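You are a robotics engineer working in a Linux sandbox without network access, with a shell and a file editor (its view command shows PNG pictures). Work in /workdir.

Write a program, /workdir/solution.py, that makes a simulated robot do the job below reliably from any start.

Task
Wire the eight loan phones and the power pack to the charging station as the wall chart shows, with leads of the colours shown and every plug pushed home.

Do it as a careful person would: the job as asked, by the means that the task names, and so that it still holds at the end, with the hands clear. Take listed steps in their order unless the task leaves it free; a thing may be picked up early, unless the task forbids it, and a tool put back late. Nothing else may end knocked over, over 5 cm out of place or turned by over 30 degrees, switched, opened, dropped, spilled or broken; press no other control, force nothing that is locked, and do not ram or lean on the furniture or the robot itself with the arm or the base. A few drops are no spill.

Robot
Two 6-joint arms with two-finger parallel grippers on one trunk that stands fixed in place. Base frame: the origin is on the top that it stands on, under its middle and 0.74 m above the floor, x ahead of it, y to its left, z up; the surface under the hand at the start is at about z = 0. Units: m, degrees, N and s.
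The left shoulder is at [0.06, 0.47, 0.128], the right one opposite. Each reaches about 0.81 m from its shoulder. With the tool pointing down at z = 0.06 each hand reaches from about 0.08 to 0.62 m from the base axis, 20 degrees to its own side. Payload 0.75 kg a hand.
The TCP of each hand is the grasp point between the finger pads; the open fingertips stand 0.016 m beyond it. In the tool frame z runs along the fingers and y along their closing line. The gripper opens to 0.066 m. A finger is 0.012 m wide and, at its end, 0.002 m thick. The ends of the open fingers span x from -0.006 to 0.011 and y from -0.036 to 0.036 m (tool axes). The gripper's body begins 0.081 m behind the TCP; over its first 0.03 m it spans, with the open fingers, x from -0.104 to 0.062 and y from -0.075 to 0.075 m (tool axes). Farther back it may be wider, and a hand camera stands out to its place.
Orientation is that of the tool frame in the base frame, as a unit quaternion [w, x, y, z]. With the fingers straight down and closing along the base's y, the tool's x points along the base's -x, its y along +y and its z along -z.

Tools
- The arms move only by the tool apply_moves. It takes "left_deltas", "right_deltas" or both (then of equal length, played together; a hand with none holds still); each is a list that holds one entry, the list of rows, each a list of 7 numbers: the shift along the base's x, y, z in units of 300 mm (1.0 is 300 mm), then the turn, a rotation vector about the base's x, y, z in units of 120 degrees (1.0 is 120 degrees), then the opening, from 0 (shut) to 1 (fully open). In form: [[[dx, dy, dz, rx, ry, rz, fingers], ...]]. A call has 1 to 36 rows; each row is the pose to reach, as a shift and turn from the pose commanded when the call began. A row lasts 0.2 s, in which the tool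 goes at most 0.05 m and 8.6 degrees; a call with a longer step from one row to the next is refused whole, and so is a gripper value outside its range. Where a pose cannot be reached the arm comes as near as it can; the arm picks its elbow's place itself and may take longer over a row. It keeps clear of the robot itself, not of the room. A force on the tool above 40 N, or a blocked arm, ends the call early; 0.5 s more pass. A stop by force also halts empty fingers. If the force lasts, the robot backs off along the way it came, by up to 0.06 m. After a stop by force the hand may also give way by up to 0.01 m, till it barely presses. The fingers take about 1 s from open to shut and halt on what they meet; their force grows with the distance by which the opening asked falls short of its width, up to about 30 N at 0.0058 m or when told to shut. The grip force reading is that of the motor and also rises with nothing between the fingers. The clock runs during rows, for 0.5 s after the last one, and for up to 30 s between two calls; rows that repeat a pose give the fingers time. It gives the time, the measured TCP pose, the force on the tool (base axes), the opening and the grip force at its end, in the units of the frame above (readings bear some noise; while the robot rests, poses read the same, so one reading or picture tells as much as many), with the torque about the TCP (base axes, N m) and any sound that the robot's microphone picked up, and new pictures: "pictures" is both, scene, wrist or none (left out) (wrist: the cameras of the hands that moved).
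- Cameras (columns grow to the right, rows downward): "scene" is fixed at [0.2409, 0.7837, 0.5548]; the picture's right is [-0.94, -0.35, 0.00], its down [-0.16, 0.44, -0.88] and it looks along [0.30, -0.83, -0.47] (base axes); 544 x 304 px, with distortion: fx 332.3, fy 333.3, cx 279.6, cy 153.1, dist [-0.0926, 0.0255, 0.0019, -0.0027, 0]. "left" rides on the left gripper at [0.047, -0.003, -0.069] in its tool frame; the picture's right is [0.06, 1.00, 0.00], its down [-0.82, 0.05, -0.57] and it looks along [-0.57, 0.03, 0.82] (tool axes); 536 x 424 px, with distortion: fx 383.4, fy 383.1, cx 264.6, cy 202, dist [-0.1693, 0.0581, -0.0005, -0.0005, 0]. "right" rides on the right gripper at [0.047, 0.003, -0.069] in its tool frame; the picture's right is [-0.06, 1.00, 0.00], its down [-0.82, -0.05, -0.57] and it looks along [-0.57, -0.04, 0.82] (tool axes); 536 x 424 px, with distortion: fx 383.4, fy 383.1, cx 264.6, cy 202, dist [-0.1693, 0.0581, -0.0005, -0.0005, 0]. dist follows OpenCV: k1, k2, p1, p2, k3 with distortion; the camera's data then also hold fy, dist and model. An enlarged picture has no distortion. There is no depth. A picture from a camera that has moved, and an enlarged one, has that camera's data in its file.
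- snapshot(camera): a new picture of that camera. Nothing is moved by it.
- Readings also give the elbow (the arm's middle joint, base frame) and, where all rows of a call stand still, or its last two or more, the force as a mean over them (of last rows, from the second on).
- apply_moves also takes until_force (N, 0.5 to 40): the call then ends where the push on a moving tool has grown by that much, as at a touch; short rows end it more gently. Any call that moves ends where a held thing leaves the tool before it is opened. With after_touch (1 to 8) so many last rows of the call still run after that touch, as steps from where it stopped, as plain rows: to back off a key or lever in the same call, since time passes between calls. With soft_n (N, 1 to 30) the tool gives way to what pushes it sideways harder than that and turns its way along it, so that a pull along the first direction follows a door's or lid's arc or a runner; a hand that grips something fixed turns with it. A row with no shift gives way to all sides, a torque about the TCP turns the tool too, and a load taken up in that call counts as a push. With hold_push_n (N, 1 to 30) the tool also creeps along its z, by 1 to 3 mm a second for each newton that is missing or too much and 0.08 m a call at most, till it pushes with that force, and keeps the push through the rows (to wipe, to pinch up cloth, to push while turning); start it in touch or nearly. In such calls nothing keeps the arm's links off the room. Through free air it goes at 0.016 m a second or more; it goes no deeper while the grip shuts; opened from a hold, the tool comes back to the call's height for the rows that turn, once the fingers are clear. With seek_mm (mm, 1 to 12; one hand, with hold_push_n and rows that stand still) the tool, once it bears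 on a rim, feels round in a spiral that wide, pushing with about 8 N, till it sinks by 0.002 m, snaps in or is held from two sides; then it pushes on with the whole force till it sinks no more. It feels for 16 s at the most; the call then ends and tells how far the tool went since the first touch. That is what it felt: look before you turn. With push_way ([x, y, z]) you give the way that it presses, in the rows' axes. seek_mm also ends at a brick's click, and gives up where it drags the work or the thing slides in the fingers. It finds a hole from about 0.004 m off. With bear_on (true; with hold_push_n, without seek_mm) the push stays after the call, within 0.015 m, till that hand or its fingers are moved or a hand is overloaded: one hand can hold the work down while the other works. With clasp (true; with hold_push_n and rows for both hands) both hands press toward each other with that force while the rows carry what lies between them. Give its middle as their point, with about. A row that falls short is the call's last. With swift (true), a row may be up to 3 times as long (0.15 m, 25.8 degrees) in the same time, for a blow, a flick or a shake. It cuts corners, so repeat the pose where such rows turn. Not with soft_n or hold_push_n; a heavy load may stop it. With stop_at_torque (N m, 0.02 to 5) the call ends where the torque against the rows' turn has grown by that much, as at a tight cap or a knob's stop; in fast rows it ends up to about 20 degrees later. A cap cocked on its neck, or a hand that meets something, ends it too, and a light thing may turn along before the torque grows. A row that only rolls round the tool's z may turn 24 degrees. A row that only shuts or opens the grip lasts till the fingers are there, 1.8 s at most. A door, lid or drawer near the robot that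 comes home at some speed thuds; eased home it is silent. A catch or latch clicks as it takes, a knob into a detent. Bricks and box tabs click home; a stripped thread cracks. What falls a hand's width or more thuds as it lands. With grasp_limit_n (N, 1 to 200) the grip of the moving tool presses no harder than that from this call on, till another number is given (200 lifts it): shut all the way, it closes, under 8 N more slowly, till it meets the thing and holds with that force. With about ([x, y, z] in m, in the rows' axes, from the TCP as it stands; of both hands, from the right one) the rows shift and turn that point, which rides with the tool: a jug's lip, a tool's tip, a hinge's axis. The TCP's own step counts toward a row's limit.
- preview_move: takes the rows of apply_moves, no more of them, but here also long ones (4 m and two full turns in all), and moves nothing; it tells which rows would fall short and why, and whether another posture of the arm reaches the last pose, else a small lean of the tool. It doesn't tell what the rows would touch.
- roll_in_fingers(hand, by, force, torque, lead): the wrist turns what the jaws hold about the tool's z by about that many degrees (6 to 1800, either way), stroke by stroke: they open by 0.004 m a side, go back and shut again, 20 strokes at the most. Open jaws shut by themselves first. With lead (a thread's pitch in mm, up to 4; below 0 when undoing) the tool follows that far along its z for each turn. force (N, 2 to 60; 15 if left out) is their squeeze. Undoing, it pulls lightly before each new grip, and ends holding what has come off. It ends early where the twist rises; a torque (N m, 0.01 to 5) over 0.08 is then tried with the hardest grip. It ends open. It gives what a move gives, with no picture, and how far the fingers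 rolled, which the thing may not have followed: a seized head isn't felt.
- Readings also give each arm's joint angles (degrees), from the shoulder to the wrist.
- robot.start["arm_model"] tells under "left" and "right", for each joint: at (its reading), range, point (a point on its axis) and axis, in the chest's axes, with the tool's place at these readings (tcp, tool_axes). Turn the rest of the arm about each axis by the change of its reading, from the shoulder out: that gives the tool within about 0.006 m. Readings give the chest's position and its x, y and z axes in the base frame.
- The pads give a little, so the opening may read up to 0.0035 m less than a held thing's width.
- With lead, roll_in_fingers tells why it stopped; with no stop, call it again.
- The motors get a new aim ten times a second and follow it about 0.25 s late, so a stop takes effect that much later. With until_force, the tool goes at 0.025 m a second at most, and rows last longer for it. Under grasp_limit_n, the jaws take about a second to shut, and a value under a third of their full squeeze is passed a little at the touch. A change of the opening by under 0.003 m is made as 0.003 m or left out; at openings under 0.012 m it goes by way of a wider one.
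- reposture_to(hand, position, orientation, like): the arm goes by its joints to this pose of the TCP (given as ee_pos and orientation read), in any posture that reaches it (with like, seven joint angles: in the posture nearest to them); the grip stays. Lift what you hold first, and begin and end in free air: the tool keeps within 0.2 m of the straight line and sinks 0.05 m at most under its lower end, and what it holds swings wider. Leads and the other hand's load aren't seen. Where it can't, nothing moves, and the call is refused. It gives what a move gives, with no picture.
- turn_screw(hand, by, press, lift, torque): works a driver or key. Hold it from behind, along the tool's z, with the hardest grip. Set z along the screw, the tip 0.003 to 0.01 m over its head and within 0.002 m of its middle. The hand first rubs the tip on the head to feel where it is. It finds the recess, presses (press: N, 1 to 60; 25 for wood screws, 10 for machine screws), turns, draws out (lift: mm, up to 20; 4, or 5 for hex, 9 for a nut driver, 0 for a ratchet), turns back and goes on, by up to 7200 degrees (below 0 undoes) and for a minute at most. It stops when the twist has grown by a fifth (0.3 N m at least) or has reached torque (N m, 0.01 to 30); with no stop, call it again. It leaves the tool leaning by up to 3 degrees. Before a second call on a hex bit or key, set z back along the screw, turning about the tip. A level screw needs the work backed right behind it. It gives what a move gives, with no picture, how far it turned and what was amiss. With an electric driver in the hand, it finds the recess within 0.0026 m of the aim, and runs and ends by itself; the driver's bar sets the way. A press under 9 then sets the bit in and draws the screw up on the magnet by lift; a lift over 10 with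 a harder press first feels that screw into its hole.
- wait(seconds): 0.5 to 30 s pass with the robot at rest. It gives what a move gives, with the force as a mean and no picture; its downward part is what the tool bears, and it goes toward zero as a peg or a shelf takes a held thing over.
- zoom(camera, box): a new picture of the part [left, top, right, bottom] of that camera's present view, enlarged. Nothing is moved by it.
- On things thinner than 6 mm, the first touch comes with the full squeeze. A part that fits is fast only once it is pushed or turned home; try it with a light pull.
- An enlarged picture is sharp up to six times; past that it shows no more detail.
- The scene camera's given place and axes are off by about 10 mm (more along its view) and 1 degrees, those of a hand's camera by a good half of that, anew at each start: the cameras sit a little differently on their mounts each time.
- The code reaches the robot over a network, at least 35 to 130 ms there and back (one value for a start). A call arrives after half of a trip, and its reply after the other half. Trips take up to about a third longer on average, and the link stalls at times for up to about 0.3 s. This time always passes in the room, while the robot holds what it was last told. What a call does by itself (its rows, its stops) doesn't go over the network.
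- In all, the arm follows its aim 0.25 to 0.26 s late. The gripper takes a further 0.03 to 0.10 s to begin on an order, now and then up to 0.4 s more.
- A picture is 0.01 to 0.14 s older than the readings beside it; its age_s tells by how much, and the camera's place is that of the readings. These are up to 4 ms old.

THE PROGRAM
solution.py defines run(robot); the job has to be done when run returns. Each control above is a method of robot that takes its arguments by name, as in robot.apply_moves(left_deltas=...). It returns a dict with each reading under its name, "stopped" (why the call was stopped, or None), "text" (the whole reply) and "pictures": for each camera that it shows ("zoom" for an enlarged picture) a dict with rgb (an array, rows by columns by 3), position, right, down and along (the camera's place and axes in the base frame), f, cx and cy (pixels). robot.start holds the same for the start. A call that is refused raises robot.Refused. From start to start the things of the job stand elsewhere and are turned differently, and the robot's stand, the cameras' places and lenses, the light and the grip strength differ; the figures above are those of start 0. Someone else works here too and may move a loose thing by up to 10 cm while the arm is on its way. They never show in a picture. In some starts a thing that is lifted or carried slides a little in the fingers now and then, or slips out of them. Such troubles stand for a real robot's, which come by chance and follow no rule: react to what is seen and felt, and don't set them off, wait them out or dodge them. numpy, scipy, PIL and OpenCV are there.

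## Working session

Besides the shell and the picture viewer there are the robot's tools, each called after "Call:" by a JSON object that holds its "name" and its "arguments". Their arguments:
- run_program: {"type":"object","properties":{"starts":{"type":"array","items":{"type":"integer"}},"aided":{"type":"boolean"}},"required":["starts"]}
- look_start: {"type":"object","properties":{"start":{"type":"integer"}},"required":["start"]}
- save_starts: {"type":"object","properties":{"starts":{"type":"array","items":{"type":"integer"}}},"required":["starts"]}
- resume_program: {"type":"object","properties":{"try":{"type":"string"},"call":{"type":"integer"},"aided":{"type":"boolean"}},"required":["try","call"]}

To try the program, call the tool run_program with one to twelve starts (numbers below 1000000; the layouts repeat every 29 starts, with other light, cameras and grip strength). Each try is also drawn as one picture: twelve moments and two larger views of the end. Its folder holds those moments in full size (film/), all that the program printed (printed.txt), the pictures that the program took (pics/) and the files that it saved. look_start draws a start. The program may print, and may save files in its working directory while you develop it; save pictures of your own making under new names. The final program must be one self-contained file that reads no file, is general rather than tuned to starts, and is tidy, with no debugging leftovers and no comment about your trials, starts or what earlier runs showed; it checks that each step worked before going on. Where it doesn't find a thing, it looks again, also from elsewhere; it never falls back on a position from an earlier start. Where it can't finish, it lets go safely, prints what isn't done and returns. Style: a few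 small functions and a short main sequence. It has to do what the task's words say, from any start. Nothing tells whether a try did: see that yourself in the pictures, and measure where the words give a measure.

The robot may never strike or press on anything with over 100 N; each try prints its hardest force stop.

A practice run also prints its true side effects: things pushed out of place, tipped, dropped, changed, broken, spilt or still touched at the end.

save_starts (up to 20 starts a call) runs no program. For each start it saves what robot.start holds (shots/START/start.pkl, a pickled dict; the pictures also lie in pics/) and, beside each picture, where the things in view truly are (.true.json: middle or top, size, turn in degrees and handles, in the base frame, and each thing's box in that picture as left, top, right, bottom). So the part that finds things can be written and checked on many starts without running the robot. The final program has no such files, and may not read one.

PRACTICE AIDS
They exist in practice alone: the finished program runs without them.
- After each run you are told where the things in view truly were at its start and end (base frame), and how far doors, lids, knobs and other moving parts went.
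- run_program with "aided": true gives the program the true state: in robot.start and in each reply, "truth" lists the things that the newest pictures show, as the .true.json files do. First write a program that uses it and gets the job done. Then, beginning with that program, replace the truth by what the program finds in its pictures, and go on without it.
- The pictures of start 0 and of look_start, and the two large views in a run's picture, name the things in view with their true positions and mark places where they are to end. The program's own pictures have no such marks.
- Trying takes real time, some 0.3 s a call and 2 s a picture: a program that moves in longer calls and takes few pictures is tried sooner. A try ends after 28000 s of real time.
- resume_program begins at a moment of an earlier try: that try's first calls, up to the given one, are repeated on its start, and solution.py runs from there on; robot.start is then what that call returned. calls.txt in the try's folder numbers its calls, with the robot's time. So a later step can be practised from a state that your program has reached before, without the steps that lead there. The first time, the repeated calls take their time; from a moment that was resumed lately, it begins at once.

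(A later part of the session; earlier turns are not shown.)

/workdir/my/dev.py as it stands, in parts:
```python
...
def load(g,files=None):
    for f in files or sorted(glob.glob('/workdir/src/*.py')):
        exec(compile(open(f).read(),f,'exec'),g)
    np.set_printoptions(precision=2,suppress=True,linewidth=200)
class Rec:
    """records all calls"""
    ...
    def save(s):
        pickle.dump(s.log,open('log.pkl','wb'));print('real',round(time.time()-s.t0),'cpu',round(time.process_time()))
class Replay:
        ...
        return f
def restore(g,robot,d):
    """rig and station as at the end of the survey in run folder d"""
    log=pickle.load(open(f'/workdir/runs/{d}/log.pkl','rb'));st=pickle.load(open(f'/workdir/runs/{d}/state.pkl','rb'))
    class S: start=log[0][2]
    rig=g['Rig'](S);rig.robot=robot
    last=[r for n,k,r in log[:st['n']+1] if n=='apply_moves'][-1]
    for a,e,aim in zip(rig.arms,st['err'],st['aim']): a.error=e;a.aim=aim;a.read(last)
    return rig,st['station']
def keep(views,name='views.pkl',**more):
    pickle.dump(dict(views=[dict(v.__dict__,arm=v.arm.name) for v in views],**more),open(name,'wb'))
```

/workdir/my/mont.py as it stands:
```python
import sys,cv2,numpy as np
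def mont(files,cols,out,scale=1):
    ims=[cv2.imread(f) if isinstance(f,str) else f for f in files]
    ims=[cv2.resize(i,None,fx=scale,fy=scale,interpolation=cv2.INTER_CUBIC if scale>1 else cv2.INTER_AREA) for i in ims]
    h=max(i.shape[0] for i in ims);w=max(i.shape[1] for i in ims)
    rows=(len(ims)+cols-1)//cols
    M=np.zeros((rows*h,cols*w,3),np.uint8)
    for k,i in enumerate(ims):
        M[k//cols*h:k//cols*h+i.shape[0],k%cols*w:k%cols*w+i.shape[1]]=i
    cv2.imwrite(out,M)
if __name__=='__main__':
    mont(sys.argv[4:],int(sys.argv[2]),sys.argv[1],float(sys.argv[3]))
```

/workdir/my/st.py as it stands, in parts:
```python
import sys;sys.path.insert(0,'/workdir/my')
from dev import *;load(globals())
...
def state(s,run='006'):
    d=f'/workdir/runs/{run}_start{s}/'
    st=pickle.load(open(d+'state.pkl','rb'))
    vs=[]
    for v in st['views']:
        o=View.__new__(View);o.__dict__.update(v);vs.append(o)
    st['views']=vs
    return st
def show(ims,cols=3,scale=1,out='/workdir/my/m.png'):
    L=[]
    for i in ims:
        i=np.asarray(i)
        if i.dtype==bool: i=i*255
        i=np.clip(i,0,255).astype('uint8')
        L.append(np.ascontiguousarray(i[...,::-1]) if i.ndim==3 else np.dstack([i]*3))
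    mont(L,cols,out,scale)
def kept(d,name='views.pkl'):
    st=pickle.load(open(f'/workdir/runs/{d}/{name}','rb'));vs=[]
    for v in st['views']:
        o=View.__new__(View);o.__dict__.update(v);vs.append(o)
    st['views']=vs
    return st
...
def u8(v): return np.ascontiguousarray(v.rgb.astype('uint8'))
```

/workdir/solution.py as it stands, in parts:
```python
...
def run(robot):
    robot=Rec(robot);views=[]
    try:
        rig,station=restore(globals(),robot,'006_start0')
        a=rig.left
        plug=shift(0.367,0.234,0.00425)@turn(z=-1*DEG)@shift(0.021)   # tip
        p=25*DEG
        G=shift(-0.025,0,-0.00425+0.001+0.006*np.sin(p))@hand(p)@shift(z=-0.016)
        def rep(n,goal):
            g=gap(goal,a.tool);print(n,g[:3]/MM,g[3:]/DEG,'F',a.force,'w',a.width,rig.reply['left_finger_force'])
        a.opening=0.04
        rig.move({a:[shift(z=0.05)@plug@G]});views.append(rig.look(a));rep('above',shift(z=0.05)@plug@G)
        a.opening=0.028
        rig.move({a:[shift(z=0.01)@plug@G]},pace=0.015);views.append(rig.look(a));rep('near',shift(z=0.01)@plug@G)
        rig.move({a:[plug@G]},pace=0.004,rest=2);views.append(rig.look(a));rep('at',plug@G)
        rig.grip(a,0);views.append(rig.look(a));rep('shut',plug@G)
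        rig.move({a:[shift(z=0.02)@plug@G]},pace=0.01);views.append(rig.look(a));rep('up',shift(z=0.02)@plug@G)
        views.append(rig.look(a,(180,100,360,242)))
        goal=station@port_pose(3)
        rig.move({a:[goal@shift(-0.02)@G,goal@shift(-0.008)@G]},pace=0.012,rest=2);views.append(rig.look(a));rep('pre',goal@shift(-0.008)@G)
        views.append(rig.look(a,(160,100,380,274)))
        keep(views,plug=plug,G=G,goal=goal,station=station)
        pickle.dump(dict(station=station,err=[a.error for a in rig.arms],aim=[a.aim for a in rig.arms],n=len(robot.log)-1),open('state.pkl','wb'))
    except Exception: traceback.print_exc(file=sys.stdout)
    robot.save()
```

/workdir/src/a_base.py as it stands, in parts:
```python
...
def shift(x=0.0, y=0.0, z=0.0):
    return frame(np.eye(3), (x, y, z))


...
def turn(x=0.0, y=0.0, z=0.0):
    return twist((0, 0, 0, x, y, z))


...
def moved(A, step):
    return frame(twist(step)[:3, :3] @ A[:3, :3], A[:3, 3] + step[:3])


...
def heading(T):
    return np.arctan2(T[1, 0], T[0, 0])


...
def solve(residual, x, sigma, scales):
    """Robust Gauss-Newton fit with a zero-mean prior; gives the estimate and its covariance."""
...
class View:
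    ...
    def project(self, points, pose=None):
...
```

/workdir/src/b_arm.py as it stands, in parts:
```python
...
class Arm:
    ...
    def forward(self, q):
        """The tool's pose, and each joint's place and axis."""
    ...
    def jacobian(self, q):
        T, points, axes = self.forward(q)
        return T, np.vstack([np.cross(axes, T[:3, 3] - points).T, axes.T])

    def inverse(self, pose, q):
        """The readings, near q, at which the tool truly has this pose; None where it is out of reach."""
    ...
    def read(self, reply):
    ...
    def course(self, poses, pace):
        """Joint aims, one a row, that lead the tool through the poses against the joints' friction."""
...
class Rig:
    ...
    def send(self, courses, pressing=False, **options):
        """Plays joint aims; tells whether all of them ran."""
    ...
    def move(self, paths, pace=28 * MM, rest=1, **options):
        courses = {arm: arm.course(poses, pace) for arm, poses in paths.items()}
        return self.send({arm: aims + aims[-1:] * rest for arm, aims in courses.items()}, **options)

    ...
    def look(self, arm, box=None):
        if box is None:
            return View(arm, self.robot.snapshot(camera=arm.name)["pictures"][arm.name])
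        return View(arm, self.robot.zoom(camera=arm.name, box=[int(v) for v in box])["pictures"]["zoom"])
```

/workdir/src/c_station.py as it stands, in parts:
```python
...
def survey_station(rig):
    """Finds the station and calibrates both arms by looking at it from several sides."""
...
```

```bash
cd /workdir; cat > my/track.py <<'EOF'
import sys;sys.path.insert(0,'/workdir/my')
from st import *
logs=[pickle.load(open(f'/workdir/runs/{d}/log.pkl','rb')) for d in ('006_start0','007_start0')]
calls=logs[0][1:34]+logs[1][1:]
for i,name in enumerate(('left','right')):
  for mode in (0,1):
    a=Arm(name,logs[0][0][2]);a.error=state(0)['err'][i]*mode;cmd=a.tool;D=[]
    for n,k,r in calls:
        if n!='apply_moves' or name+'_deltas' not in k:continue
        rows=np.array(k[name+'_deltas'][0]);q0=a.q
        cmd=moved(cmd,rows[-1][:6]*np.repeat([0.3,120*DEG],3))
        a.read(r)
        T,P,A=a.forward(a.q)
        tau=np.r_[np.cross(A[:3],P[4]-P[:3])@a.force,A[3:]@r[name+'_moment']]
        est=a.q-tau/STIFFNESS
        D.append(np.r_[gap(cmd,a.forward(est+a.error[:6])[0])/np.repeat([MM,DEG],3),(a.inverse(cmd,a.q)-est)/DEG])
    print(name,mode);print(np.array(D))
EOF
python3 my/track.py
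```

```text
left 0
[[ 0.42 -0.13  0.86 -0.01 -0.02 -0.35  0.04 -0.03  0.21  0.01 -0.16  0.39]
 [-2.21  1.26 -0.77 -0.38  0.63 -0.38  0.29  0.31 -0.52 -0.79  0.08  0.88]
 [-2.75  3.84  0.97  0.03  0.08 -0.88  0.34  1.   -1.09 -0.44  0.54  1.41]
 [-3.55  1.7   1.1   0.19 -0.48 -0.41 -0.41  0.81 -1.06  0.72  0.29 -0.43]
 [-3.02  4.16 -2.83  0.35  0.03  0.22 -0.11  0.56 -1.52  0.32  0.56 -0.56]
 [-1.2   2.56 -2.59  0.55  0.21 -0.76 -0.02  0.43 -1.26  0.14  0.57  0.51]
 [-2.78  2.03 -1.09 -0.19  0.55  0.17  0.16  0.39 -0.88 -0.57  0.23  0.19]
 [-0.78  0.49  0.46  0.04 -0.13 -1.    0.08  0.53 -0.63  0.02  0.79  0.75]
 [ 0.65  0.7  -0.78  0.08  0.07  0.44  0.16  0.28 -0.69  0.02  0.4  -0.07]
 [-0.01 -0.38  1.14  0.23  0.42  0.92  0.16 -0.06  0.16 -0.48 -0.19 -0.98]
 [ 0.02  0.74  4.39 -0.31  0.15  0.97  0.53  0.3   0.41 -0.63 -0.59 -0.63]
 [-2.36  2.66  1.48  0.22  0.05 -0.35  0.01  0.73 -0.57 -0.15 -0.21  0.58]
 [-3.25  3.02  2.06 -0.21 -0.06 -0.6   0.11  1.11 -1.12 -0.19  0.47  0.72]
 [-3.33  4.99  1.83  0.17 -0.03 -0.41  0.17  1.12 -1.22  0.06  0.16  0.52]
 [-3.54  3.51  1.29 -0.04 -0.2  -0.44 -0.02  0.99 -1.25  0.52  0.47 -0.16]
 [-3.22  2.84  2.09 -0.16 -0.01 -0.15  0.01  1.01 -0.9  -0.22  0.1   0.3 ]
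 [-3.29  3.38 -1.97 -0.02  0.08 -0.22 -0.    0.58 -1.4   0.21  0.81 -0.21]]
left 1
[[ 1.9   0.81  1.11 -0.07 -0.54 -0.92  0.06  0.21 -0.05  0.48  0.19  0.91]
 [-4.55  1.76 -0.48 -0.1   2.64 -1.4   0.7  -0.17  0.4  -2.15 -1.68  3.02]
 [-4.1   3.04  1.74  0.28  0.19 -3.43  0.47  1.56 -1.66 -0.89  1.55  4.23]
 [-3.9   1.18  1.58  0.69 -2.16 -2.32 -1.    1.4  -2.36  2.74  1.78 -0.48]
 [-3.75  4.78 -3.26  0.37 -0.34 -1.36 -0.2   1.   -2.45  0.57  1.5   0.65]
 [-0.47  1.66  1.31  0.66 -1.12 -2.15 -0.48  1.14 -2.14  1.52  1.54  0.76]
 [-5.89  3.09 -1.77 -0.05  2.23 -0.92  0.44  0.07 -0.49 -1.71 -1.08  1.98]
 [ 1.24 -1.78  3.47  0.52 -1.31 -3.21  0.06  0.94 -1.12  1.34  2.18  1.9 ]
 [ 0.59 -0.28 -2.8   0.7  -0.16  1.63  0.09  0.44 -1.28  0.22  1.07 -1.18]
 [-1.75 -0.14  1.39  0.75  1.13  1.7   0.24 -0.12  0.01 -1.   -0.59 -1.97]
 [-3.6   0.48  7.1  -0.1   1.93  1.83  0.75  0.06  0.59 -1.63 -2.08 -1.59]
 [-3.5   2.34  2.34  0.39  0.14 -2.82  0.19  1.29 -1.1  -0.71  0.66  3.49]
 [-4.79  2.59  3.06 -0.14  0.   -3.28  0.27  1.76 -1.82 -0.57  1.58  3.65]
 [-4.88  4.45  2.85  0.24 -0.03 -3.13  0.32  1.76 -1.97 -0.18  1.36  3.33]
 [-5.05  2.95  2.31  0.02 -0.22 -3.17  0.12  1.63 -2.    0.27  1.66  2.65]
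 [-4.71  2.29  2.56  0.   -0.02 -2.76  0.16  1.55 -1.55 -0.69  1.19  3.19]
 [-4.57  3.   -1.87  0.15 -0.16 -2.56 -0.03  1.05 -2.28  0.36  2.    1.7 ]]
right 0
[[ 0.83 -0.12 -0.76 -0.28 -0.01 -0.22  0.04 -0.23  0.14  0.15 -0.15 -0.19]
 [-3.87 -0.38 -5.37 -1.1  -0.05  0.32 -0.6  -0.21 -0.62  0.78 -0.02 -0.39]
 [-1.35 -3.03 -6.7  -0.82  0.26  0.59  0.04 -0.24 -0.91  0.24  0.51  0.34]
 [-1.48 -0.8  -2.49  0.12  0.4  -0.03  0.08  0.06 -0.47 -0.39  0.3   0.09]
 [-2.72 -0.76 -0.99 -0.04  0.03  0.15 -0.21  0.29 -0.64  0.07  0.28 -0.14]
 [-1.05 -0.75 -2.25 -0.11  0.39  0.04  0.09 -0.08 -0.23 -0.38 -0.04  0.33]
 [-3.38 -1.82 -0.73 -0.52 -0.3   0.18 -0.39  0.53 -1.    0.61  0.34 -0.42]
 [ 0.39 -0.75 -4.27 -0.59  0.14  0.6   0.14 -0.15 -0.59  0.12  0.57  0.44]
 [ 0.39  0.27  3.48  0.31 -0.35 -0.38  0.16  0.35  0.37 -0.29 -0.2  -0.3 ]
 [ 0.71 -1.05  3.06  0.17 -0.2  -0.61  0.29  0.42  0.05 -0.18 -0.04 -0.4 ]
 [ 0.71 -0.9  -3.54 -0.51  0.22 -0.35  0.12  0.   -0.77  0.17  0.31 -0.03]]
right 1
[[  0.61  -0.71  -0.44   0.25  -0.25   0.38   0.08   0.29  -0.45   0.11   0.52   0.41]
 [ -8.27   1.83  -5.76   0.2   -1.11   1.5   -1.13   1.24  -3.3    0.82   2.89   0.02]
 [ -7.01   3.03  -3.74   0.48   0.29   3.54  -0.4    0.92  -2.22  -0.42   2.92   2.24]
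 [ -4.19   4.03   0.6    0.07   1.11   2.13  -0.11   0.17   0.24  -1.91   0.05   3.01]
 [ -4.63   1.9    0.64   0.74   0.34   2.57  -0.12   0.86  -1.03  -1.21   1.15   2.91]
 [ -4.48   2.65  -0.71  -0.12   1.32   3.29   0.69   0.05   0.27  -5.33  -0.59   7.43]
 [ -6.07  -1.26  -1.63   0.28  -1.     1.41  -0.67   1.4   -2.63   0.58   2.14   0.51]
 [ -4.13   6.77   1.71   0.8   -0.08   3.94  -0.31   1.23  -1.33  -0.2    3.19   2.04]
 [  0.4   -4.25   0.07  -1.75   0.67  -0.68   0.25  -0.36   0.22   0.82  -0.97  -1.06]
 [ -1.81  -3.12  -2.19  -1.54   0.15  -1.23   0.01   0.34  -0.96   0.4    0.11  -1.51]
 [ -5.48   0.44 -10.06  -1.79   0.27  -1.84  -0.51   1.31  -4.43   0.7    2.46  -1.18]]
```

```bash
cd /workdir; cat > my/track.py <<'EOF'
import sys;sys.path.insert(0,'/workdir/my')
from st import *
from scipy.optimize import least_squares
for s in (0,1,3,4,5,6):
  log=pickle.load(open(f'/workdir/runs/006_start{s}/log.pkl','rb'));calls=log[1:34]
  if s==0: calls+=pickle.load(open(f'/workdir/runs/007_start0/log.pkl','rb'))[1:]
  for i,name in enumerate(('left','right')):
    a=Arm(name,log[0][2]);q0=a.q;data=[]
    for n,k,r in calls:
        if n!='apply_moves' or name+'_deltas' not in k:continue
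        a.read(r);T,P,A=a.forward(a.q)
        tau=np.r_[np.cross(A[:3],P[4]-P[:3])@a.force,A[3:]@r[name+'_moment']]
        data.append((np.array(k[name+'_deltas'][0])[-1][:6]*np.repeat([0.3,120*DEG],3),a.q-tau/STIFFNESS))
    def res(x):
        cmd=moved(a.forward(q0+x[:6])[0],x[6:]);D=[]
        for d,est in data:
            cmd=moved(cmd,d);D.append(gap(cmd,a.forward(est+x[:6])[0])/np.repeat([MM,0.2*DEG],3))
        return np.r_[np.ravel(D),x[:6]/(3*DEG),x[6:]/np.repeat([MM,0.2*DEG],3)]
    r=least_squares(res,np.zeros(12))
    print(s,name,'fit',r.x[:6]/DEG,'err',state(s)['err'][i][:6]/DEG,'rms',res(0*r.x).std().round(2),r.fun.std().round(2))
EOF
python3 my/track.py
```

```text
0 left fit [-0.02 -1.43 -0.01 -0.03  0.14 -0.  ] err [ 0.42  0.41  0.44 -2.31  1.87  0.28] rms 2.07 0.82
0 right fit [-0.09 -1.44 -0.18 -0.5   0.15 -0.05] err [ 1.87  0.49  0.03 -3.09 -0.69 -2.94] rms 1.93 1.1
1 left fit [-0.12 -1.12 -0.09 -0.12  0.37  0.01] err [-2.14 -0.38  0.64  5.93 -1.34 -4.61] rms 1.72 0.87
1 right fit [ 0.05 -1.49 -0.04 -0.38  0.22 -0.01] err [-0.83  0.03  0.24  4.57 -2.54 -0.86] rms 1.94 0.9
3 left fit [ 0.04 -0.92 -0.41 -0.07  0.3   0.01] err [-0.31  0.01  0.65  0.15  1.6  -0.17] rms 1.92 1.14
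3 right fit [ 0.02 -1.23 -0.58 -0.53  0.43 -0.  ] err [-0.59  0.07  0.36  3.4   0.98  0.99] rms 2.04 1.3
4 left fit [-0.02 -0.89 -0.22  0.1   0.22 -0.01] err [ 0.12  0.42 -0.16  0.51 -0.34 -4.8 ] rms 1.76 1.04
4 right fit [ 0.07 -1.15 -0.26 -0.38  0.22  0.02] err [ 0.61  0.68 -0.08 -1.26 -0.63  0.85] rms 1.59 0.91
5 left fit [ 0.21 -1.52  0.17 -0.04  0.25  0.01] err [ 0.39  0.45  0.22 -1.98 -0.9  -3.38] rms 2.15 1.13
5 right fit [-0.06 -1.41  0.12 -0.2  -0.05 -0.02] err [ 1.19  0.45 -0.32 -0.83  0.25 -1.07] rms 1.96 1.22
6 left fit [-0.18 -1.12 -0.02  0.06  0.18 -0.01] err [-0.34  0.15  0.37  0.88 -0.15  1.38] rms 1.91 0.93
6 right fit [-0.13 -1.14 -0.42 -0.4   0.33 -0.02] err [-0.89  0.28  0.28  3.1  -0.61 -3.83] rms 1.9 1.18
```

```bash
cd /workdir; cat > my/track.py <<'EOF'
import sys;sys.path.insert(0,'/workdir/my')
from st import *
from scipy.optimize import least_squares
sets=[]
for s in (0,1,3,4,5,6,7,8,16,20,22,26):
  log=pickle.load(open(f'/workdir/runs/006_start{s}/log.pkl','rb'));calls=log[1:34]
  if s==0: calls+=pickle.load(open(f'/workdir/runs/007_start0/log.pkl','rb'))[1:]
  for i,name in enumerate(('left','right')):
    a=Arm(name,log[0][2]);data=[]
    def rec(r,d):
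        qp=a.q;a.read(r);T,P,A=a.forward(a.q)
        tau=np.r_[np.cross(A[:3],P[4]-P[:3])@r.get(name+'_mean force',a.force),A[3:]@r[name+'_moment']]
        arms=np.array([np.cross(A,p-P)[:,2]*(np.arange(6)<n) for p,n in((P[2],2),(P[4],3),(T[:3,3],6))]).T
        data.append((d,a.q,tau,arms,a.q-qp))
    rec(log[0][2],np.zeros(6))
    for n,k,r in calls:
        if n=='apply_moves' and name+'_deltas' in k: rec(r,np.array(k[name+'_deltas'][0])[-1][:6]*np.repeat([0.3,120*DEG],3))
    sets.append((s,a,data))
pickle.dump([(s,a.name,d) for s,a,d in sets],open('/workdir/my/trk.pkl','wb'))
def one(x,a,data):
    cmd=np.eye(4);D=[]
    kp=STIFFNESS*np.exp(x[3:9])
    for i,(d,q,tau,arms,_) in enumerate(data):
        E=a.forward(q+(arms@x[:3]-tau)/kp)[0]
        cmd=moved(cmd,d) if i else E
        D.append(gap(cmd,E)/np.repeat([MM,0.2*DEG],3))
    D=np.array(D);return D-D.mean(0)
res=lambda x:np.r_[np.concatenate([one(x,a,d).ravel() for s,a,d in sets]),x[3:]*3]
r=least_squares(res,np.zeros(9));print(r.x[:3],STIFFNESS*np.exp(r.x[3:]),r.fun[:-6].reshape(-1,6).std(0))
for s,a,d in sets[:8]:
    print(s,a.name,one(r.x,a,d).std(0),one(r.x,a,d)[0], a.forward(d[0][1]+(d[0][3]@r.x[:3]-d[0][2])/(STIFFNESS*np.exp(r.x[3:])))[0][:3,2:].T.ravel()*1000)
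EOF
python3 my/track.py
```

```text
[0.74 3.17 1.91] [200.57 143.33 285.97  50.59  63.46  52.01] [0.96 1.   1.41 0.85 0.83 1.  ]
0 left [0.7  0.87 0.82 0.8  0.73 1.15] [ 0.41 -0.24 -0.09 -0.07 -0.11  0.65] [   6.28   -6.65 -999.96  328.42  133.15  243.52]
0 right [1.11 0.95 1.25 0.89 0.81 1.04] [ 0.08 -0.66  0.82  0.52 -0.41 -0.82] [   6.54   10.12 -999.93  310.71 -170.66  243.38]
1 left [0.61 0.68 0.94 0.88 0.7  0.85] [-0.13 -0.24 -0.52  0.38  0.32 -0.18] [   6.32   -6.26 -999.96  315.87  160.37  243.28]
1 right [0.54 0.72 1.36 0.74 0.62 0.87] [ 0.6  -0.33 -1.21 -0.57  0.62 -0.63] [   6.35    1.3  -999.98  328.52 -133.02  242.23]
3 left [1.07 1.31 1.77 0.86 1.06 0.86] [ 0.19 -0.13  0.5  -0.9  -0.64  0.17] [   7.42   -7.41 -999.95  296.77  193.91  272.69]
3 right [1.45 1.36 1.65 1.15 0.95 1.11] [ 0.04 -0.62 -1.95 -0.85  1.12 -0.48] [   2.24    2.85 -999.99  333.9  -119.1   242.39]
4 left [0.87 0.9  2.04 0.73 0.81 1.22] [ 0.31  0.01 -0.3   0.14 -0.25  0.49] [   7.43   -6.47 -999.95  339.81  100.92  244.26]
4 right [0.56 0.73 1.27 0.76 0.85 0.7 ] [-0.22 -0.21 -0.1  -0.25 -0.23 -0.31] [   6.82    4.23 -999.97  349.83 -230.07  242.79]
```

```bash
cd /workdir; tail -3 runs/007_start0/calls.txt; head -2 runs/007_start0/calls.txt; python3 - <<'EOF'
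import pickle
l=pickle.load(open('/workdir/runs/007_start0/log.pkl','rb'))
print(l[0][2].keys())
EOF
```

```text
45 43.2 s apply_moves
46 43.3 s snapshot
47 43.4 s zoom
1 1.6 s apply_moves
2 1.7 s snapshot
dict_keys(['stopped', 'text', 'time_s', 'left_ee_pos', 'left_orientation', 'left_ft_force', 'left_moment', 'left_width', 'left_finger_force', 'left_joint angles', 'left_elbow', 'right_ee_pos', 'right_orientation', 'right_ft_force', 'right_moment', 'right_width', 'right_finger_force', 'right_joint angles', 'right_elbow', 'chest position', 'chest axes', 'taken', 'pictures', 'arm_model'])
```

```bash
cd /workdir; cat > solution.py <<'EOF'
import sys;sys.path.insert(0,'/workdir/my')
from dev import *;load(globals())

def run(robot):
    robot=Rec(robot);views=[]
    try:
        rig,station=restore(globals(),robot,'007_start0')
        a=rig.left;a.opening=0
        T0=a.tool
        def rep(n,goal):
            g=gap(goal,a.tool);print(n,g[:3]/MM,g[3:]/DEG,'F',a.force,rig.reply['left_moment'],a.width)
        for i in range(12):
            r=robot.apply_moves(left_deltas=[[[k*0.001/0.3,0,0,0,0,0,0] for k in (1,2,3,4)]]);a.read(r);rig.reply=r
            rep(i,T0);views.append(rig.look(a,(160,80,380,254)))
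            if r['stopped']:break
        keep(views)
    except Exception: traceback.print_exc(file=sys.stdout)
    robot.save()
EOF
```

```text
(no output)
```

Call:
{"name": "resume_program", "arguments": {"try": "007_start0", "call": 47}}

```text
start 0: the program ran to its end; ended at 43 s after 0 calls; force stops 0; side effects: cs red lead a is still touched; picture: runs/008_start0/film.png
truly, at the start (base frame, m): white lead middle [0.19, 0.214, 0.002]; wide plug middle [0.28, 0.245, 0.004], turned -83.0 degrees; narrow plug middle [0.284, 0.206, 0.004], turned -83.0 degrees; red lead middle [0.275, 0.217, 0.006]; wide plug middle [0.367, 0.234, 0.004], turned -91.0 degrees; narrow plug middle [0.366, 0.194, 0.004], turned -91.0 degrees; white lead middle [0.256, 0.091, 0.002]; wide plug middle [0.333, 0.146, 0.004], turned -67.0 degrees; narrow plug middle [0.349, 0.11, 0.004], turned -67.0 degrees; red lead middle [0.26, 0.034, 0.002]; wide plug middle [0.35, 0.066, 0.004], turned -83.0 degrees; narrow plug middle [0.354, 0.026, 0.004], turned -83.0 degrees; red lead middle [0.247, -0.038, 0.002]; wide plug middle [0.339, -0.01, 0.004], turned -86.0 degrees; narrow plug middle [0.341, -0.05, 0.004], turned -86.0 degrees; white lead middle [0.291, -0.106, 0.002]
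truly, at the end (base frame, m): white lead middle [0.19, 0.214, 0.002]; wide plug middle [0.28, 0.245, 0.004], turned -83.0 degrees; narrow plug middle [0.284, 0.206, 0.004], turned -83.0 degrees; red lead middle [0.314, 0.148, 0.011]; wide plug middle [0.415, 0.128, 0.024], turned -91.0 degrees; narrow plug middle [0.378, 0.187, 0.004], turned -59.0 degrees; white lead middle [0.257, 0.09, 0.002]; wide plug middle [0.337, 0.143, 0.004], turned -65.0 degrees; narrow plug middle [0.349, 0.11, 0.004], turned -67.0 degrees; red lead middle [0.26, 0.034, 0.002]; wide plug middle [0.35, 0.066, 0.004], turned -83.0 degrees; narrow plug middle [0.354, 0.026, 0.004], turned -83.0 degrees; red lead middle [0.247, -0.038, 0.002]; wide plug middle [0.339, -0.01, 0.004], turned -86.0 degrees; narrow plug middle [0.341, -0.05, 0.004], turned -86.0 degrees; white lead middle [0.291, -0.106, 0.002]
Traceback (most recent call last):
  File "solution.py", line 7, in run
    rig,station=restore(globals(),robot,'007_start0')
                ~~~~~~~^^^^^^^^^^^^^^^^^^^^^^^^^^^^^^
  File "/workdir/my/dev.py", line 30, in restore
    rig=g['Rig'](S);rig.robot=robot
  File "/workdir/src/b_arm.py", line 102, in __init__
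    self.arms = self.left, self.right = Arm("left", robot.start), Arm("right", robot.start)
                                        ~~~^^^^^^^^^^^^^^^^^^^^^
  File "/workdir/src/b_arm.py", line 29, in __init__
    picture = start["pictures"][name]
              ~~~~~~~~~~~~~~~~~^^^^^^
KeyError: 'left'
real 0 cpu 1
```

```bash
cd /workdir; python3 - <<'EOF'
s=open('my/dev.py').read()
s=s.replace("def restore(g,robot,d):","def restore(g,robot,d,first=None):").replace("    class S: start=log[0][2]\n","    class S: start=(pickle.load(open(f'/workdir/runs/{first}/log.pkl','rb')) if first else log)[0][2]\n")
open('my/dev.py','w').write(s)
EOF
sed -i "s/'007_start0')/'007_start0','006_start0')/" solution.py
```

```text
(no output)
```

Call:
{"name": "resume_program", "arguments": {"try": "007_start0", "call": 47}}

```text
start 0: the program ran to its end; ended at 58 s after 18 calls; force stops 1, the hardest at 40 N; side effects: cs red lead a is still touched; picture: runs/009_start0/film.png
truly, at the start (base frame, m): white lead middle [0.19, 0.214, 0.002]; wide plug middle [0.28, 0.245, 0.004], turned -83.0 degrees; narrow plug middle [0.284, 0.206, 0.004], turned -83.0 degrees; red lead middle [0.275, 0.217, 0.006]; wide plug middle [0.367, 0.234, 0.004], turned -91.0 degrees; narrow plug middle [0.366, 0.194, 0.004], turned -91.0 degrees; white lead middle [0.256, 0.091, 0.002]; wide plug middle [0.333, 0.146, 0.004], turned -67.0 degrees; narrow plug middle [0.349, 0.11, 0.004], turned -67.0 degrees; red lead middle [0.26, 0.034, 0.002]; wide plug middle [0.35, 0.066, 0.004], turned -83.0 degrees; narrow plug middle [0.354, 0.026, 0.004], turned -83.0 degrees; red lead middle [0.247, -0.038, 0.002]; wide plug middle [0.339, -0.01, 0.004], turned -86.0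 degrees; narrow plug middle [0.341, -0.05, 0.004], turned -86.0 degrees; white lead middle [0.291, -0.106, 0.002]
truly, at the end (base frame, m): white lead middle [0.19, 0.214, 0.002]; wide plug middle [0.28, 0.245, 0.004], turned -83.0 degrees; narrow plug middle [0.284, 0.206, 0.004], turned -83.0 degrees; red lead middle [0.326, 0.143, 0.009]; wide plug middle [0.43, 0.12, 0.018], turned -91.0 degrees; narrow plug middle [0.384, 0.187, 0.004], turned -52.0 degrees; white lead middle [0.26, 0.089, 0.002]; wide plug middle [0.344, 0.135, 0.004], turned -69.0 degrees; narrow plug middle [0.349, 0.11, 0.004], turned -67.0 degrees; red lead middle [0.26, 0.034, 0.002]; wide plug middle [0.35, 0.066, 0.004], turned -83.0 degrees; narrow plug middle [0.354, 0.026, 0.004], turned -83.0 degrees; red lead middle [0.247, -0.038, 0.002]; wide plug middle [0.339, -0.01, 0.004], turned -86.0 degrees; narrow plug middle [0.341, -0.05, 0.004], turned -86.0 degrees; white lead middle [0.291, -0.106, 0.002]
0 [ 4.6  -0.55  0.71] [-0.17 -0.01  0.02] F [-10.   11.4  -0.4] [-0.26, -0.24, -0.16] 0.0149
1 [ 7.72 -0.37  0.27] [-0.15  0.03 -0.01] F [-10.   10.7   1. ] [-0.29, -0.2, -0.15] 0.0149
2 [11.63 -0.43 -0.1 ] [-0.11  0.07  0.01] F [-9.8 11.7  0.2] [-0.21, -0.22, -0.17] 0.0149
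3 [15.16 -0.79  0.24] [-0.06  0.15 -0.09] F [-10.7  11.3   0.6] [-0.27, -0.22, -0.16] 0.0149
4 [15.4  -1.64 -1.3 ] [ 0.04  0.57 -0.17] F [-16.4  13.4   1.6] [-0.3, -0.19, -0.19] 0.0149
5 [15.55 -3.1  -2.21] [ 0.15  1.06 -0.14] F [-20.5  14.9   2. ] [-0.25, -0.16, -0.11] 0.0149
6 [15.64 -4.74 -3.47] [ 0.11  1.5  -0.1 ] F [-25.4  17.6   3.5] [-0.24, -0.15, -0.1] 0.0149
7 [15.66 -6.2  -5.01] [ 0.18  1.93 -0.07] F [-30.2  19.4   4.3] [-0.2, -0.14, -0.09] 0.0149
   [17] apply_moves ['stopped in row 4 (left hand): the force on the tool passed its limit at 40 N (the readings are from after the stop); the commanded pose is now the measured one']
8 [15.79 -8.17 -5.86] [ 0.19  2.37 -0.11] F [ 4.7 -7.4  2.6] [0.39, 0.18, 0.1] 0.0149
real 38 cpu 1
```

```bash
cd /workdir; python3 - <<'EOF'
import sys;sys.path.insert(0,'/workdir/my')
from st import *
V=kept('009_start0')['views']
show([u8(V[i]) for i in (0,2,3,4,5,8)],3,0.8)
EOF
```

```text
(no output)
```

View /workdir/my/m.png

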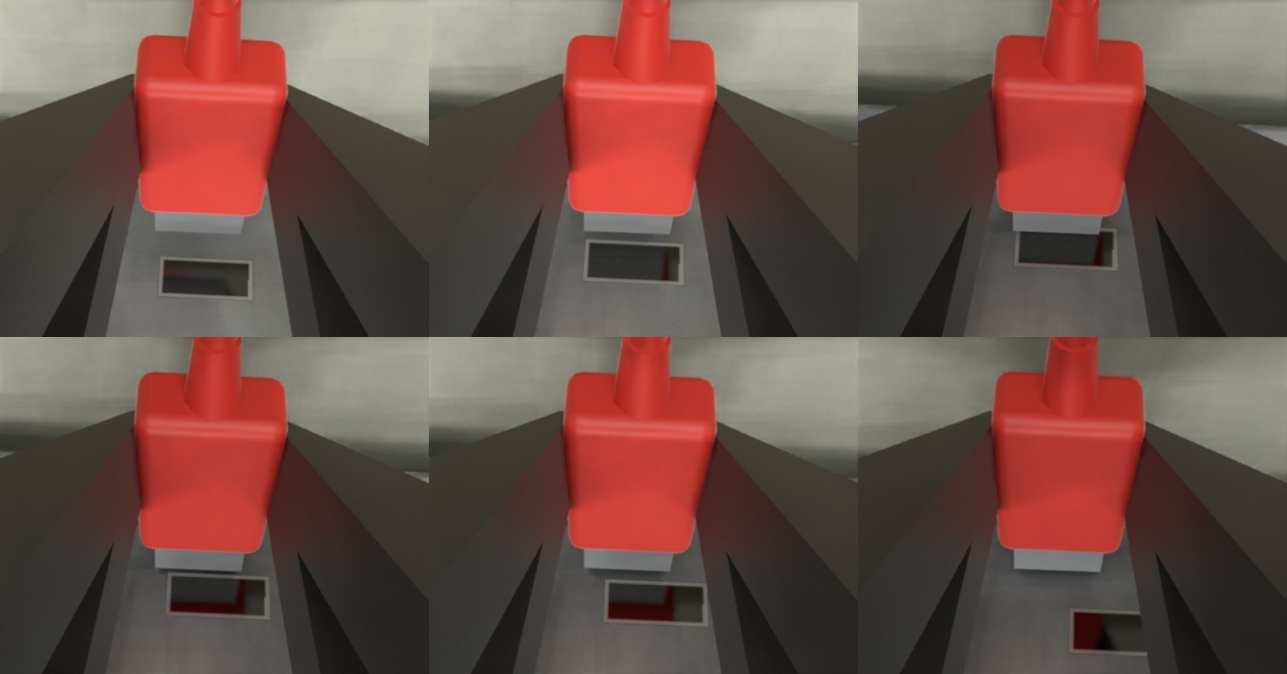

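```bash
cd /workdir; python3 - <<'EOF'
import sys;sys.path.insert(0,'/workdir/my')
from st import *
show([pickle.load(open(f'shots/{s}/start.pkl','rb'))['pictures']['right']['rgb'] for s in range(29)],6,0.5)
EOF
```

```text
(no output)
```

View /workdir/my/m.png

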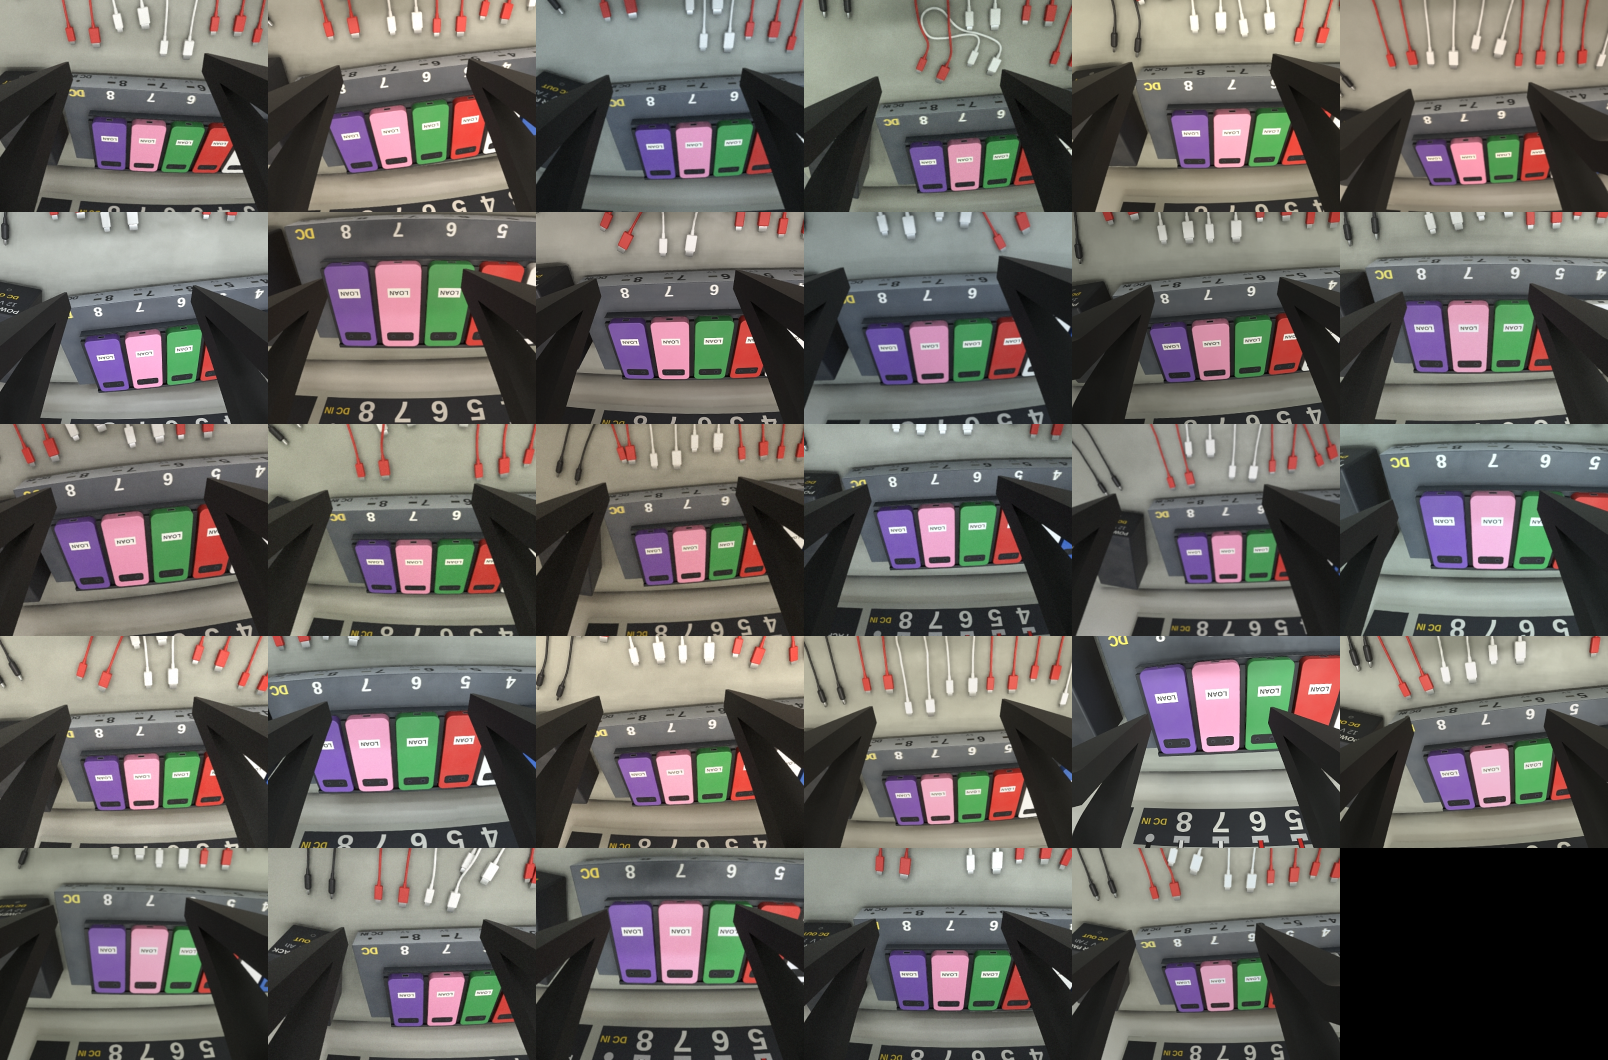

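```bash
cd /workdir; cat > my/tips.py <<'EOF'
import sys;sys.path.insert(0,'/workdir/my')
from st import *
FINGERTIPS=np.array([(6,-33,16),(6,33,16)])*MM
def find_fingertips(views):
    light = np.max([view.grey / np.percentile(view.grey, 90) for view in views], 0)
    parts = ndimage.label(ndimage.binary_opening(light < 0.55))[0]
    corners = []
    for side, edge in ((1, parts[:, 0]), (-1, parts[:, -1])):
        v, u = np.nonzero(parts == np.bincount(edge)[1:].argmax() + 1)
        tip = (side * u - v).argmax()
        corners.append((u[tip], v[tip]))
    return cv2.cornerSubPix(np.minimum(light,0.8), np.float32(corners), (9, 9), (2, 2), (3, 20, 0.01)),light,corners
if __name__=='__main__':
  ims=[];out={}
  for s in (0,1,3,4,5,6,7,8,16,20,22,26):
    rig=Rig(Replay(f'/workdir/runs/006_start{s}/log.pkl'))
    station=survey_station(rig);V=state(s)['views']
    tips=[]
    for a in rig.arms:
        c,light,c0=find_fingertips([v for v in V[2:] if v.arm==a.name]);tips.append(c)
        for p in c:
            im=cv2.resize(cv2.getRectSubPix(light*200,(33,33),tuple(map(float,p))),None,fx=4,fy=4,interpolation=cv2.INTER_CUBIC);im[65:67,65:67]=255;ims.append(im)
    out[s]=dict(station=station,tips=tips,err=[a.error for a in rig.arms],sights=[(v.arm.name,v.q,seen,w) for v,seen,w in rig.sights])
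  pickle.dump(out,open('/workdir/my/cal.pkl','wb'))
  show(ims,12)
EOF
time python3 my/tips.py
```

```text
real	1m3.264s
user	1m2.460s
sys	0m1.086s
```

View /workdir/my/m.png

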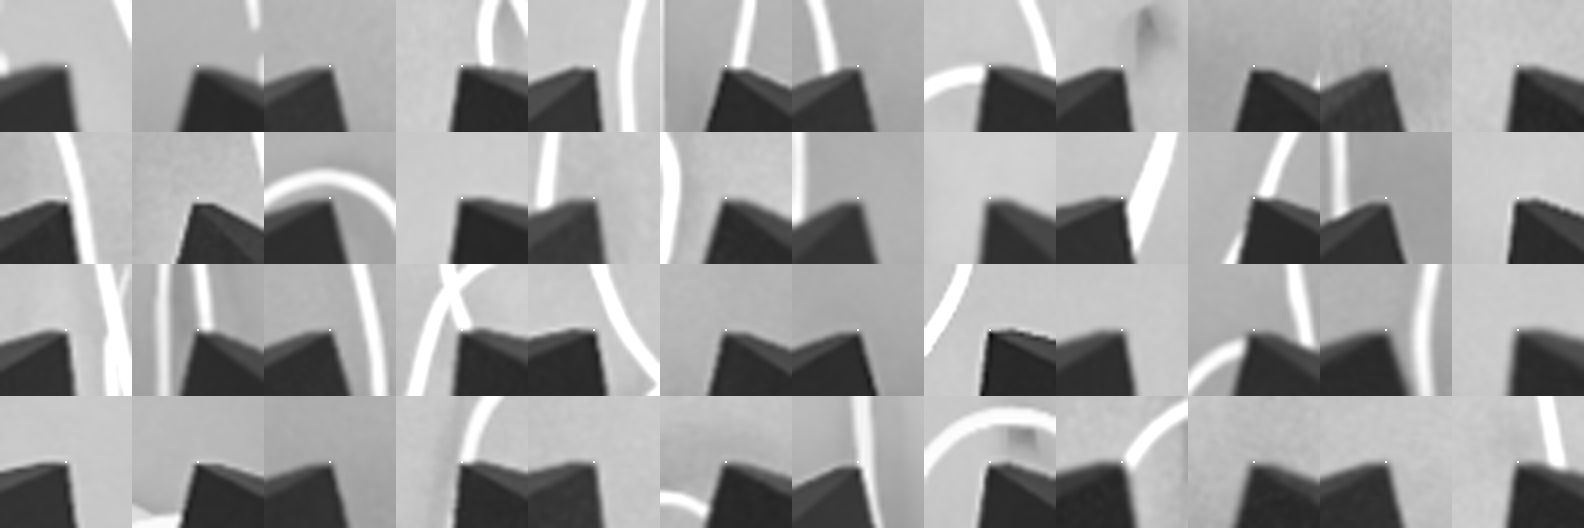

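```bash
cd /workdir; cat > my/cal2.py <<'EOF'
import sys;sys.path.insert(0,'/workdir/my')
from st import *
C=pickle.load(open('/workdir/my/cal.pkl','rb'))
for mode in (0,1):
 R=[]
 for s,c in C.items():
    rig=Rig(Replay(f'/workdir/runs/006_start{s}/log.pkl'));A={a.name:a for a in rig.arms}
    V={v.arm:v for v in state(s)['views']}
    def misses(x):
        rig.left.error, rig.right.error = x[:12], x[12:24]
        station=shift(*x[24:27]) @ turn(z=x[27])
        r=[w @ gap(np.eye(4), inv(A[n].forward(q + A[n].error[:6])[0] @ A[n].camera) @ station @ seen) for n,q,seen,w in c['sights']]
        for a,t in zip(rig.arms,c['tips']):
            w=V[a.name].width/2
            r.append((V[a.name].project(np.array([(.006+x[28],-w,.016+x[29]),(.006+x[28],w,.016+x[29])]),a.camera)-t).ravel()/0.7)
        return np.concatenate(r)
    sigma = ([2.5 * DEG] * 6 + [5 * MM] * 3 + [0.6 * DEG] * 3) * 2 + [1, 1, 1, 1]+[[1e-5,.01][mode]]*2
    x,S=solve(misses,np.r_[c['err'][0],c['err'][1],c['station'][:3,3],heading(c['station']),0,0],sigma,[100,10,3,3])
    print(s,'z %.1f +- %.1f'%(x[26]/MM,S[26,26]**.5/MM),x[28:]/MM,np.diag(S)[28:]**.5/MM,'cam',x[6:9]/MM,x[18:21]/MM,'chi',(misses(x)**2).sum().round(),len(misses(x)),V['left'].width)
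    R.append(x)
 R=np.array(R);print('mean',R.mean(0)*1000);print('std',R.std(0)*1000)
EOF
time python3 my/cal2.py
```

```text
0 z 0.4 +- 1.0 [ 0. -0.] [0.01 0.01] cam [ 0.26  2.95 10.97] [-3.18  6.61  2.19] chi 52.0 86 0.066
1 z 0.4 +- 1.0 [ 0. -0.] [0.01 0.01] cam [-4.61 -0.67 -5.62] [-3.01  4.08 -2.52] chi 63.0 74 0.0659
3 z 0.3 +- 1.0 [ 0. -0.] [0.01 0.01] cam [-1.88 -4.42  0.56] [-0.54  1.43 -6.79] chi 69.0 86 0.066
4 z 0.2 +- 1.2 [ 0. -0.] [0.01 0.01] cam [ 4.68 -5.25 -4.81] [0.   6.11 5.99] chi 33.0 68 0.066
5 z -0.7 +- 1.3 [ 0. -0.] [0.01 0.01] cam [-3.39 -1.73  5.32] [  1.13  -5.15 -13.77] chi 28.0 62 0.066
6 z 1.0 +- 1.0 [ 0. -0.] [0.01 0.01] cam [0.05 7.22 1.76] [ 1.27 -2.97 -6.1 ] chi 62.0 86 0.0659
7 z 1.2 +- 0.8 [0. 0.] [0.01 0.01] cam [  0.11   4.08 -13.36] [4.75 4.09 5.43] chi 38.0 92 0.0661
8 z 0.7 +- 1.0 [ 0. -0.] [0.01 0.01] cam [6.48 5.71 6.85] [0.13 3.36 3.68] chi 62.0 86 0.066
16 z 0.1 +- 1.0 [ 0. -0.] [0.01 0.01] cam [1.21 2.17 3.04] [6.66 1.69 9.99] chi 55.0 80 0.066
20 z 0.2 +- 1.0 [ 0. -0.] [0.01 0.01] cam [-1.69  7.49  6.2 ] [ 3.93  7.42 -5.13] chi 52.0 86 0.0659
22 z 3.0 +- 0.8 [0. 0.] [0.01 0.01] cam [-5.32  5.98  8.03] [-3.47  0.24 -8.34] chi 56.0 80 0.066
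26 z 1.5 +- 0.9 [ 0. -0.] [0.01 0.01] cam [1.64 3.08 8.95] [-1.09  7.83 -2.64] chi 57.0 86 0.0659
mean [  0.4    3.79   4.15  12.33  -4.16 -18.55  -0.2    2.22   2.32   4.53   3.15  -1.46   3.28   2.88   5.79  -1.44   2.41  -9.07   0.55   2.89  -1.5    1.27   1.13  -0.06 402.46  -6.65   0.71  23.95
   0.    -0.  ]
std [13.64  6.08  6.88 37.38 18.06 50.22  3.35  4.16  6.83  9.39  5.74  4.72 13.83  5.23  5.05 42.36 20.24 30.39  3.09  3.89  6.7   5.04  5.53  5.49 57.7  38.31  0.88 49.73  0.    0.  ]
0 z 0.6 +- 1.4 [ 2.92 -1.03] [0.58 0.86] cam [0.59 1.06 8.61] [-3.32  5.06 -0.01] chi 27.0 86 0.066
1 z 0.3 +- 1.4 [ 2.47 -0.72] [0.67 0.9 ] cam [-4.2  -2.17 -7.5 ] [-3.16  2.67 -4.23] chi 46.0 74 0.0659
3 z 0.8 +- 1.3 [ 2.64 -1.25] [0.61 0.84] cam [-1.52 -5.95 -1.77] [-0.64  0.25 -8.92] chi 45.0 86 0.066
4 z 0.1 +- 1.6 [ 2.6  -1.04] [0.71 0.95] cam [ 5.25 -6.69 -6.96] [-0.06  4.79  3.88] chi 17.0 68 0.066
5 z -0.3 +- 1.8 [ 2.37 -0.74] [0.85 1.22] cam [-3.05 -3.27  3.48] [  1.17  -6.55 -15.69] chi 17.0 62 0.066
6 z 0.7 +- 1.4 [ 2.88 -0.72] [0.57 0.87] cam [ 0.59  5.23 -0.24] [ 1.2  -4.55 -8.05] chi 33.0 86 0.0659
7 z 0.1 +- 1.2 [1.98 0.35] [0.55 0.85] cam [  0.39   2.27 -14.02] [4.65 2.45 4.73] chi 24.0 92 0.0661
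8 z -0.0 +- 1.4 [ 2.59 -0.33] [0.56 0.83] cam [6.9  3.72 5.29] [0.12 1.68 2.13] chi 39.0 86 0.066
16 z 0.5 +- 1.4 [ 2.78 -1.53] [0.6  0.88] cam [1.81 0.68 0.4 ] [6.59 0.52 7.4 ] chi 33.0 80 0.066
20 z 0.5 +- 1.4 [ 2.87 -0.91] [0.56 0.88] cam [-1.22  5.59  4.02] [ 3.95  5.95 -7.23] chi 26.0 86 0.0659
22 z 1.5 +- 1.3 [3.01 0.18] [0.61 0.93] cam [-4.92  3.4   6.56] [-3.8  -2.12 -9.64] chi 30.0 80 0.066
26 z 1.8 +- 1.3 [ 2.49 -1.2 ] [0.58 0.87] cam [2.05 1.71 6.67] [-1.52  6.67 -4.68] chi 37.0 86 0.0659
mean [ -1.65   2.85   5.37  12.29  -1.82 -18.47   0.22   0.47   0.38   4.14   0.71  -2.06   4.82   6.16   2.33  -3.86   1.27  -7.53   0.43   1.4   -3.36   3.75   0.75  -0.2  400.38  -5.36   0.55  25.09
   2.63  -0.74]
std [13.78  5.99  6.88 37.02 18.37 50.48  3.39  3.94  6.59  9.53  5.96  4.69 13.69  5.15  4.64 42.26 20.02 30.67  3.15  3.97  6.69  4.72  5.35  5.42 57.57 38.34  0.57 49.72  0.27  0.54]
real	0m13.240s
user	0m12.923s
sys	0m0.457s
```

```bash
cd /workdir; cat > solution.py <<'EOF'
import sys;sys.path.insert(0,'/workdir/my')
from dev import *;load(globals())

def run(robot):
    robot=Rec(robot);views=[]
    try:
        rig,station=restore(globals(),robot,'007_start0','006_start0')
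        a=rig.left;a.opening=0
        T0=shift(0.0153,0.0,0.0047)@a.tool
        def rep(n,goal):
            g=gap(goal,a.tool);print(n,g[:3]/MM,(g[3:]/DEG).round(1),'F',a.force,[(t['centre'],t['tilt'],t['foot_top_z']) for t in rig.reply.get('truth',{}).get('things',[])[4:5]] if isinstance(rig.reply.get('truth'),dict) else '')
        def push(T,depth,F,n):
            aims=[]
            for k in np.linspace(0,1,n+1)[1:]:
                aim=a.course([shift(depth[0]+k*(depth[1]-depth[0]))@T],0.02)[-1]
                Tq,J=a.jacobian(aim);f=np.array([F[0]+k*(F[1]-F[0]),0,0])
                aims.append(aim+J.T@np.r_[f,np.cross(Tq[:3,2]*0.014,f)]/STIFFNESS)
            rig.send({a:aims},pressing=True)
        rig.move({a:[shift(-0.008)@T0]},pace=0.003);rep('a',T0)
        rig.move({a:[shift(-0.002)@T0]},pace=0.002);rep('b',T0);views.append(rig.look(a,(160,80,380,254)))
        print(str(robot.log[-1][2].get('truth'))[:100]);pickle.dump(robot.log[-1][2].get('truth'),open('truth.pkl','wb'))
        rig.move({a:[shift(0.003)@T0]},pace=0.002,pressing=True);rep('c',T0);views.append(rig.look(a,(160,80,380,254)))
        for d,F in (((3,6),(0,3)),((6,9),(3,6)),((9,12),(6,9)),((12,12),(9,14)),((12,12),(14,19))):
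            push(T0,np.array(d)*MM,F,3);rep(str((d[1],F[1])),T0);views.append(rig.look(a,(160,80,380,254)))
        keep(views)
    except Exception: traceback.print_exc(file=sys.stdout)
    robot.save()
EOF
```

```text
(no output)
```

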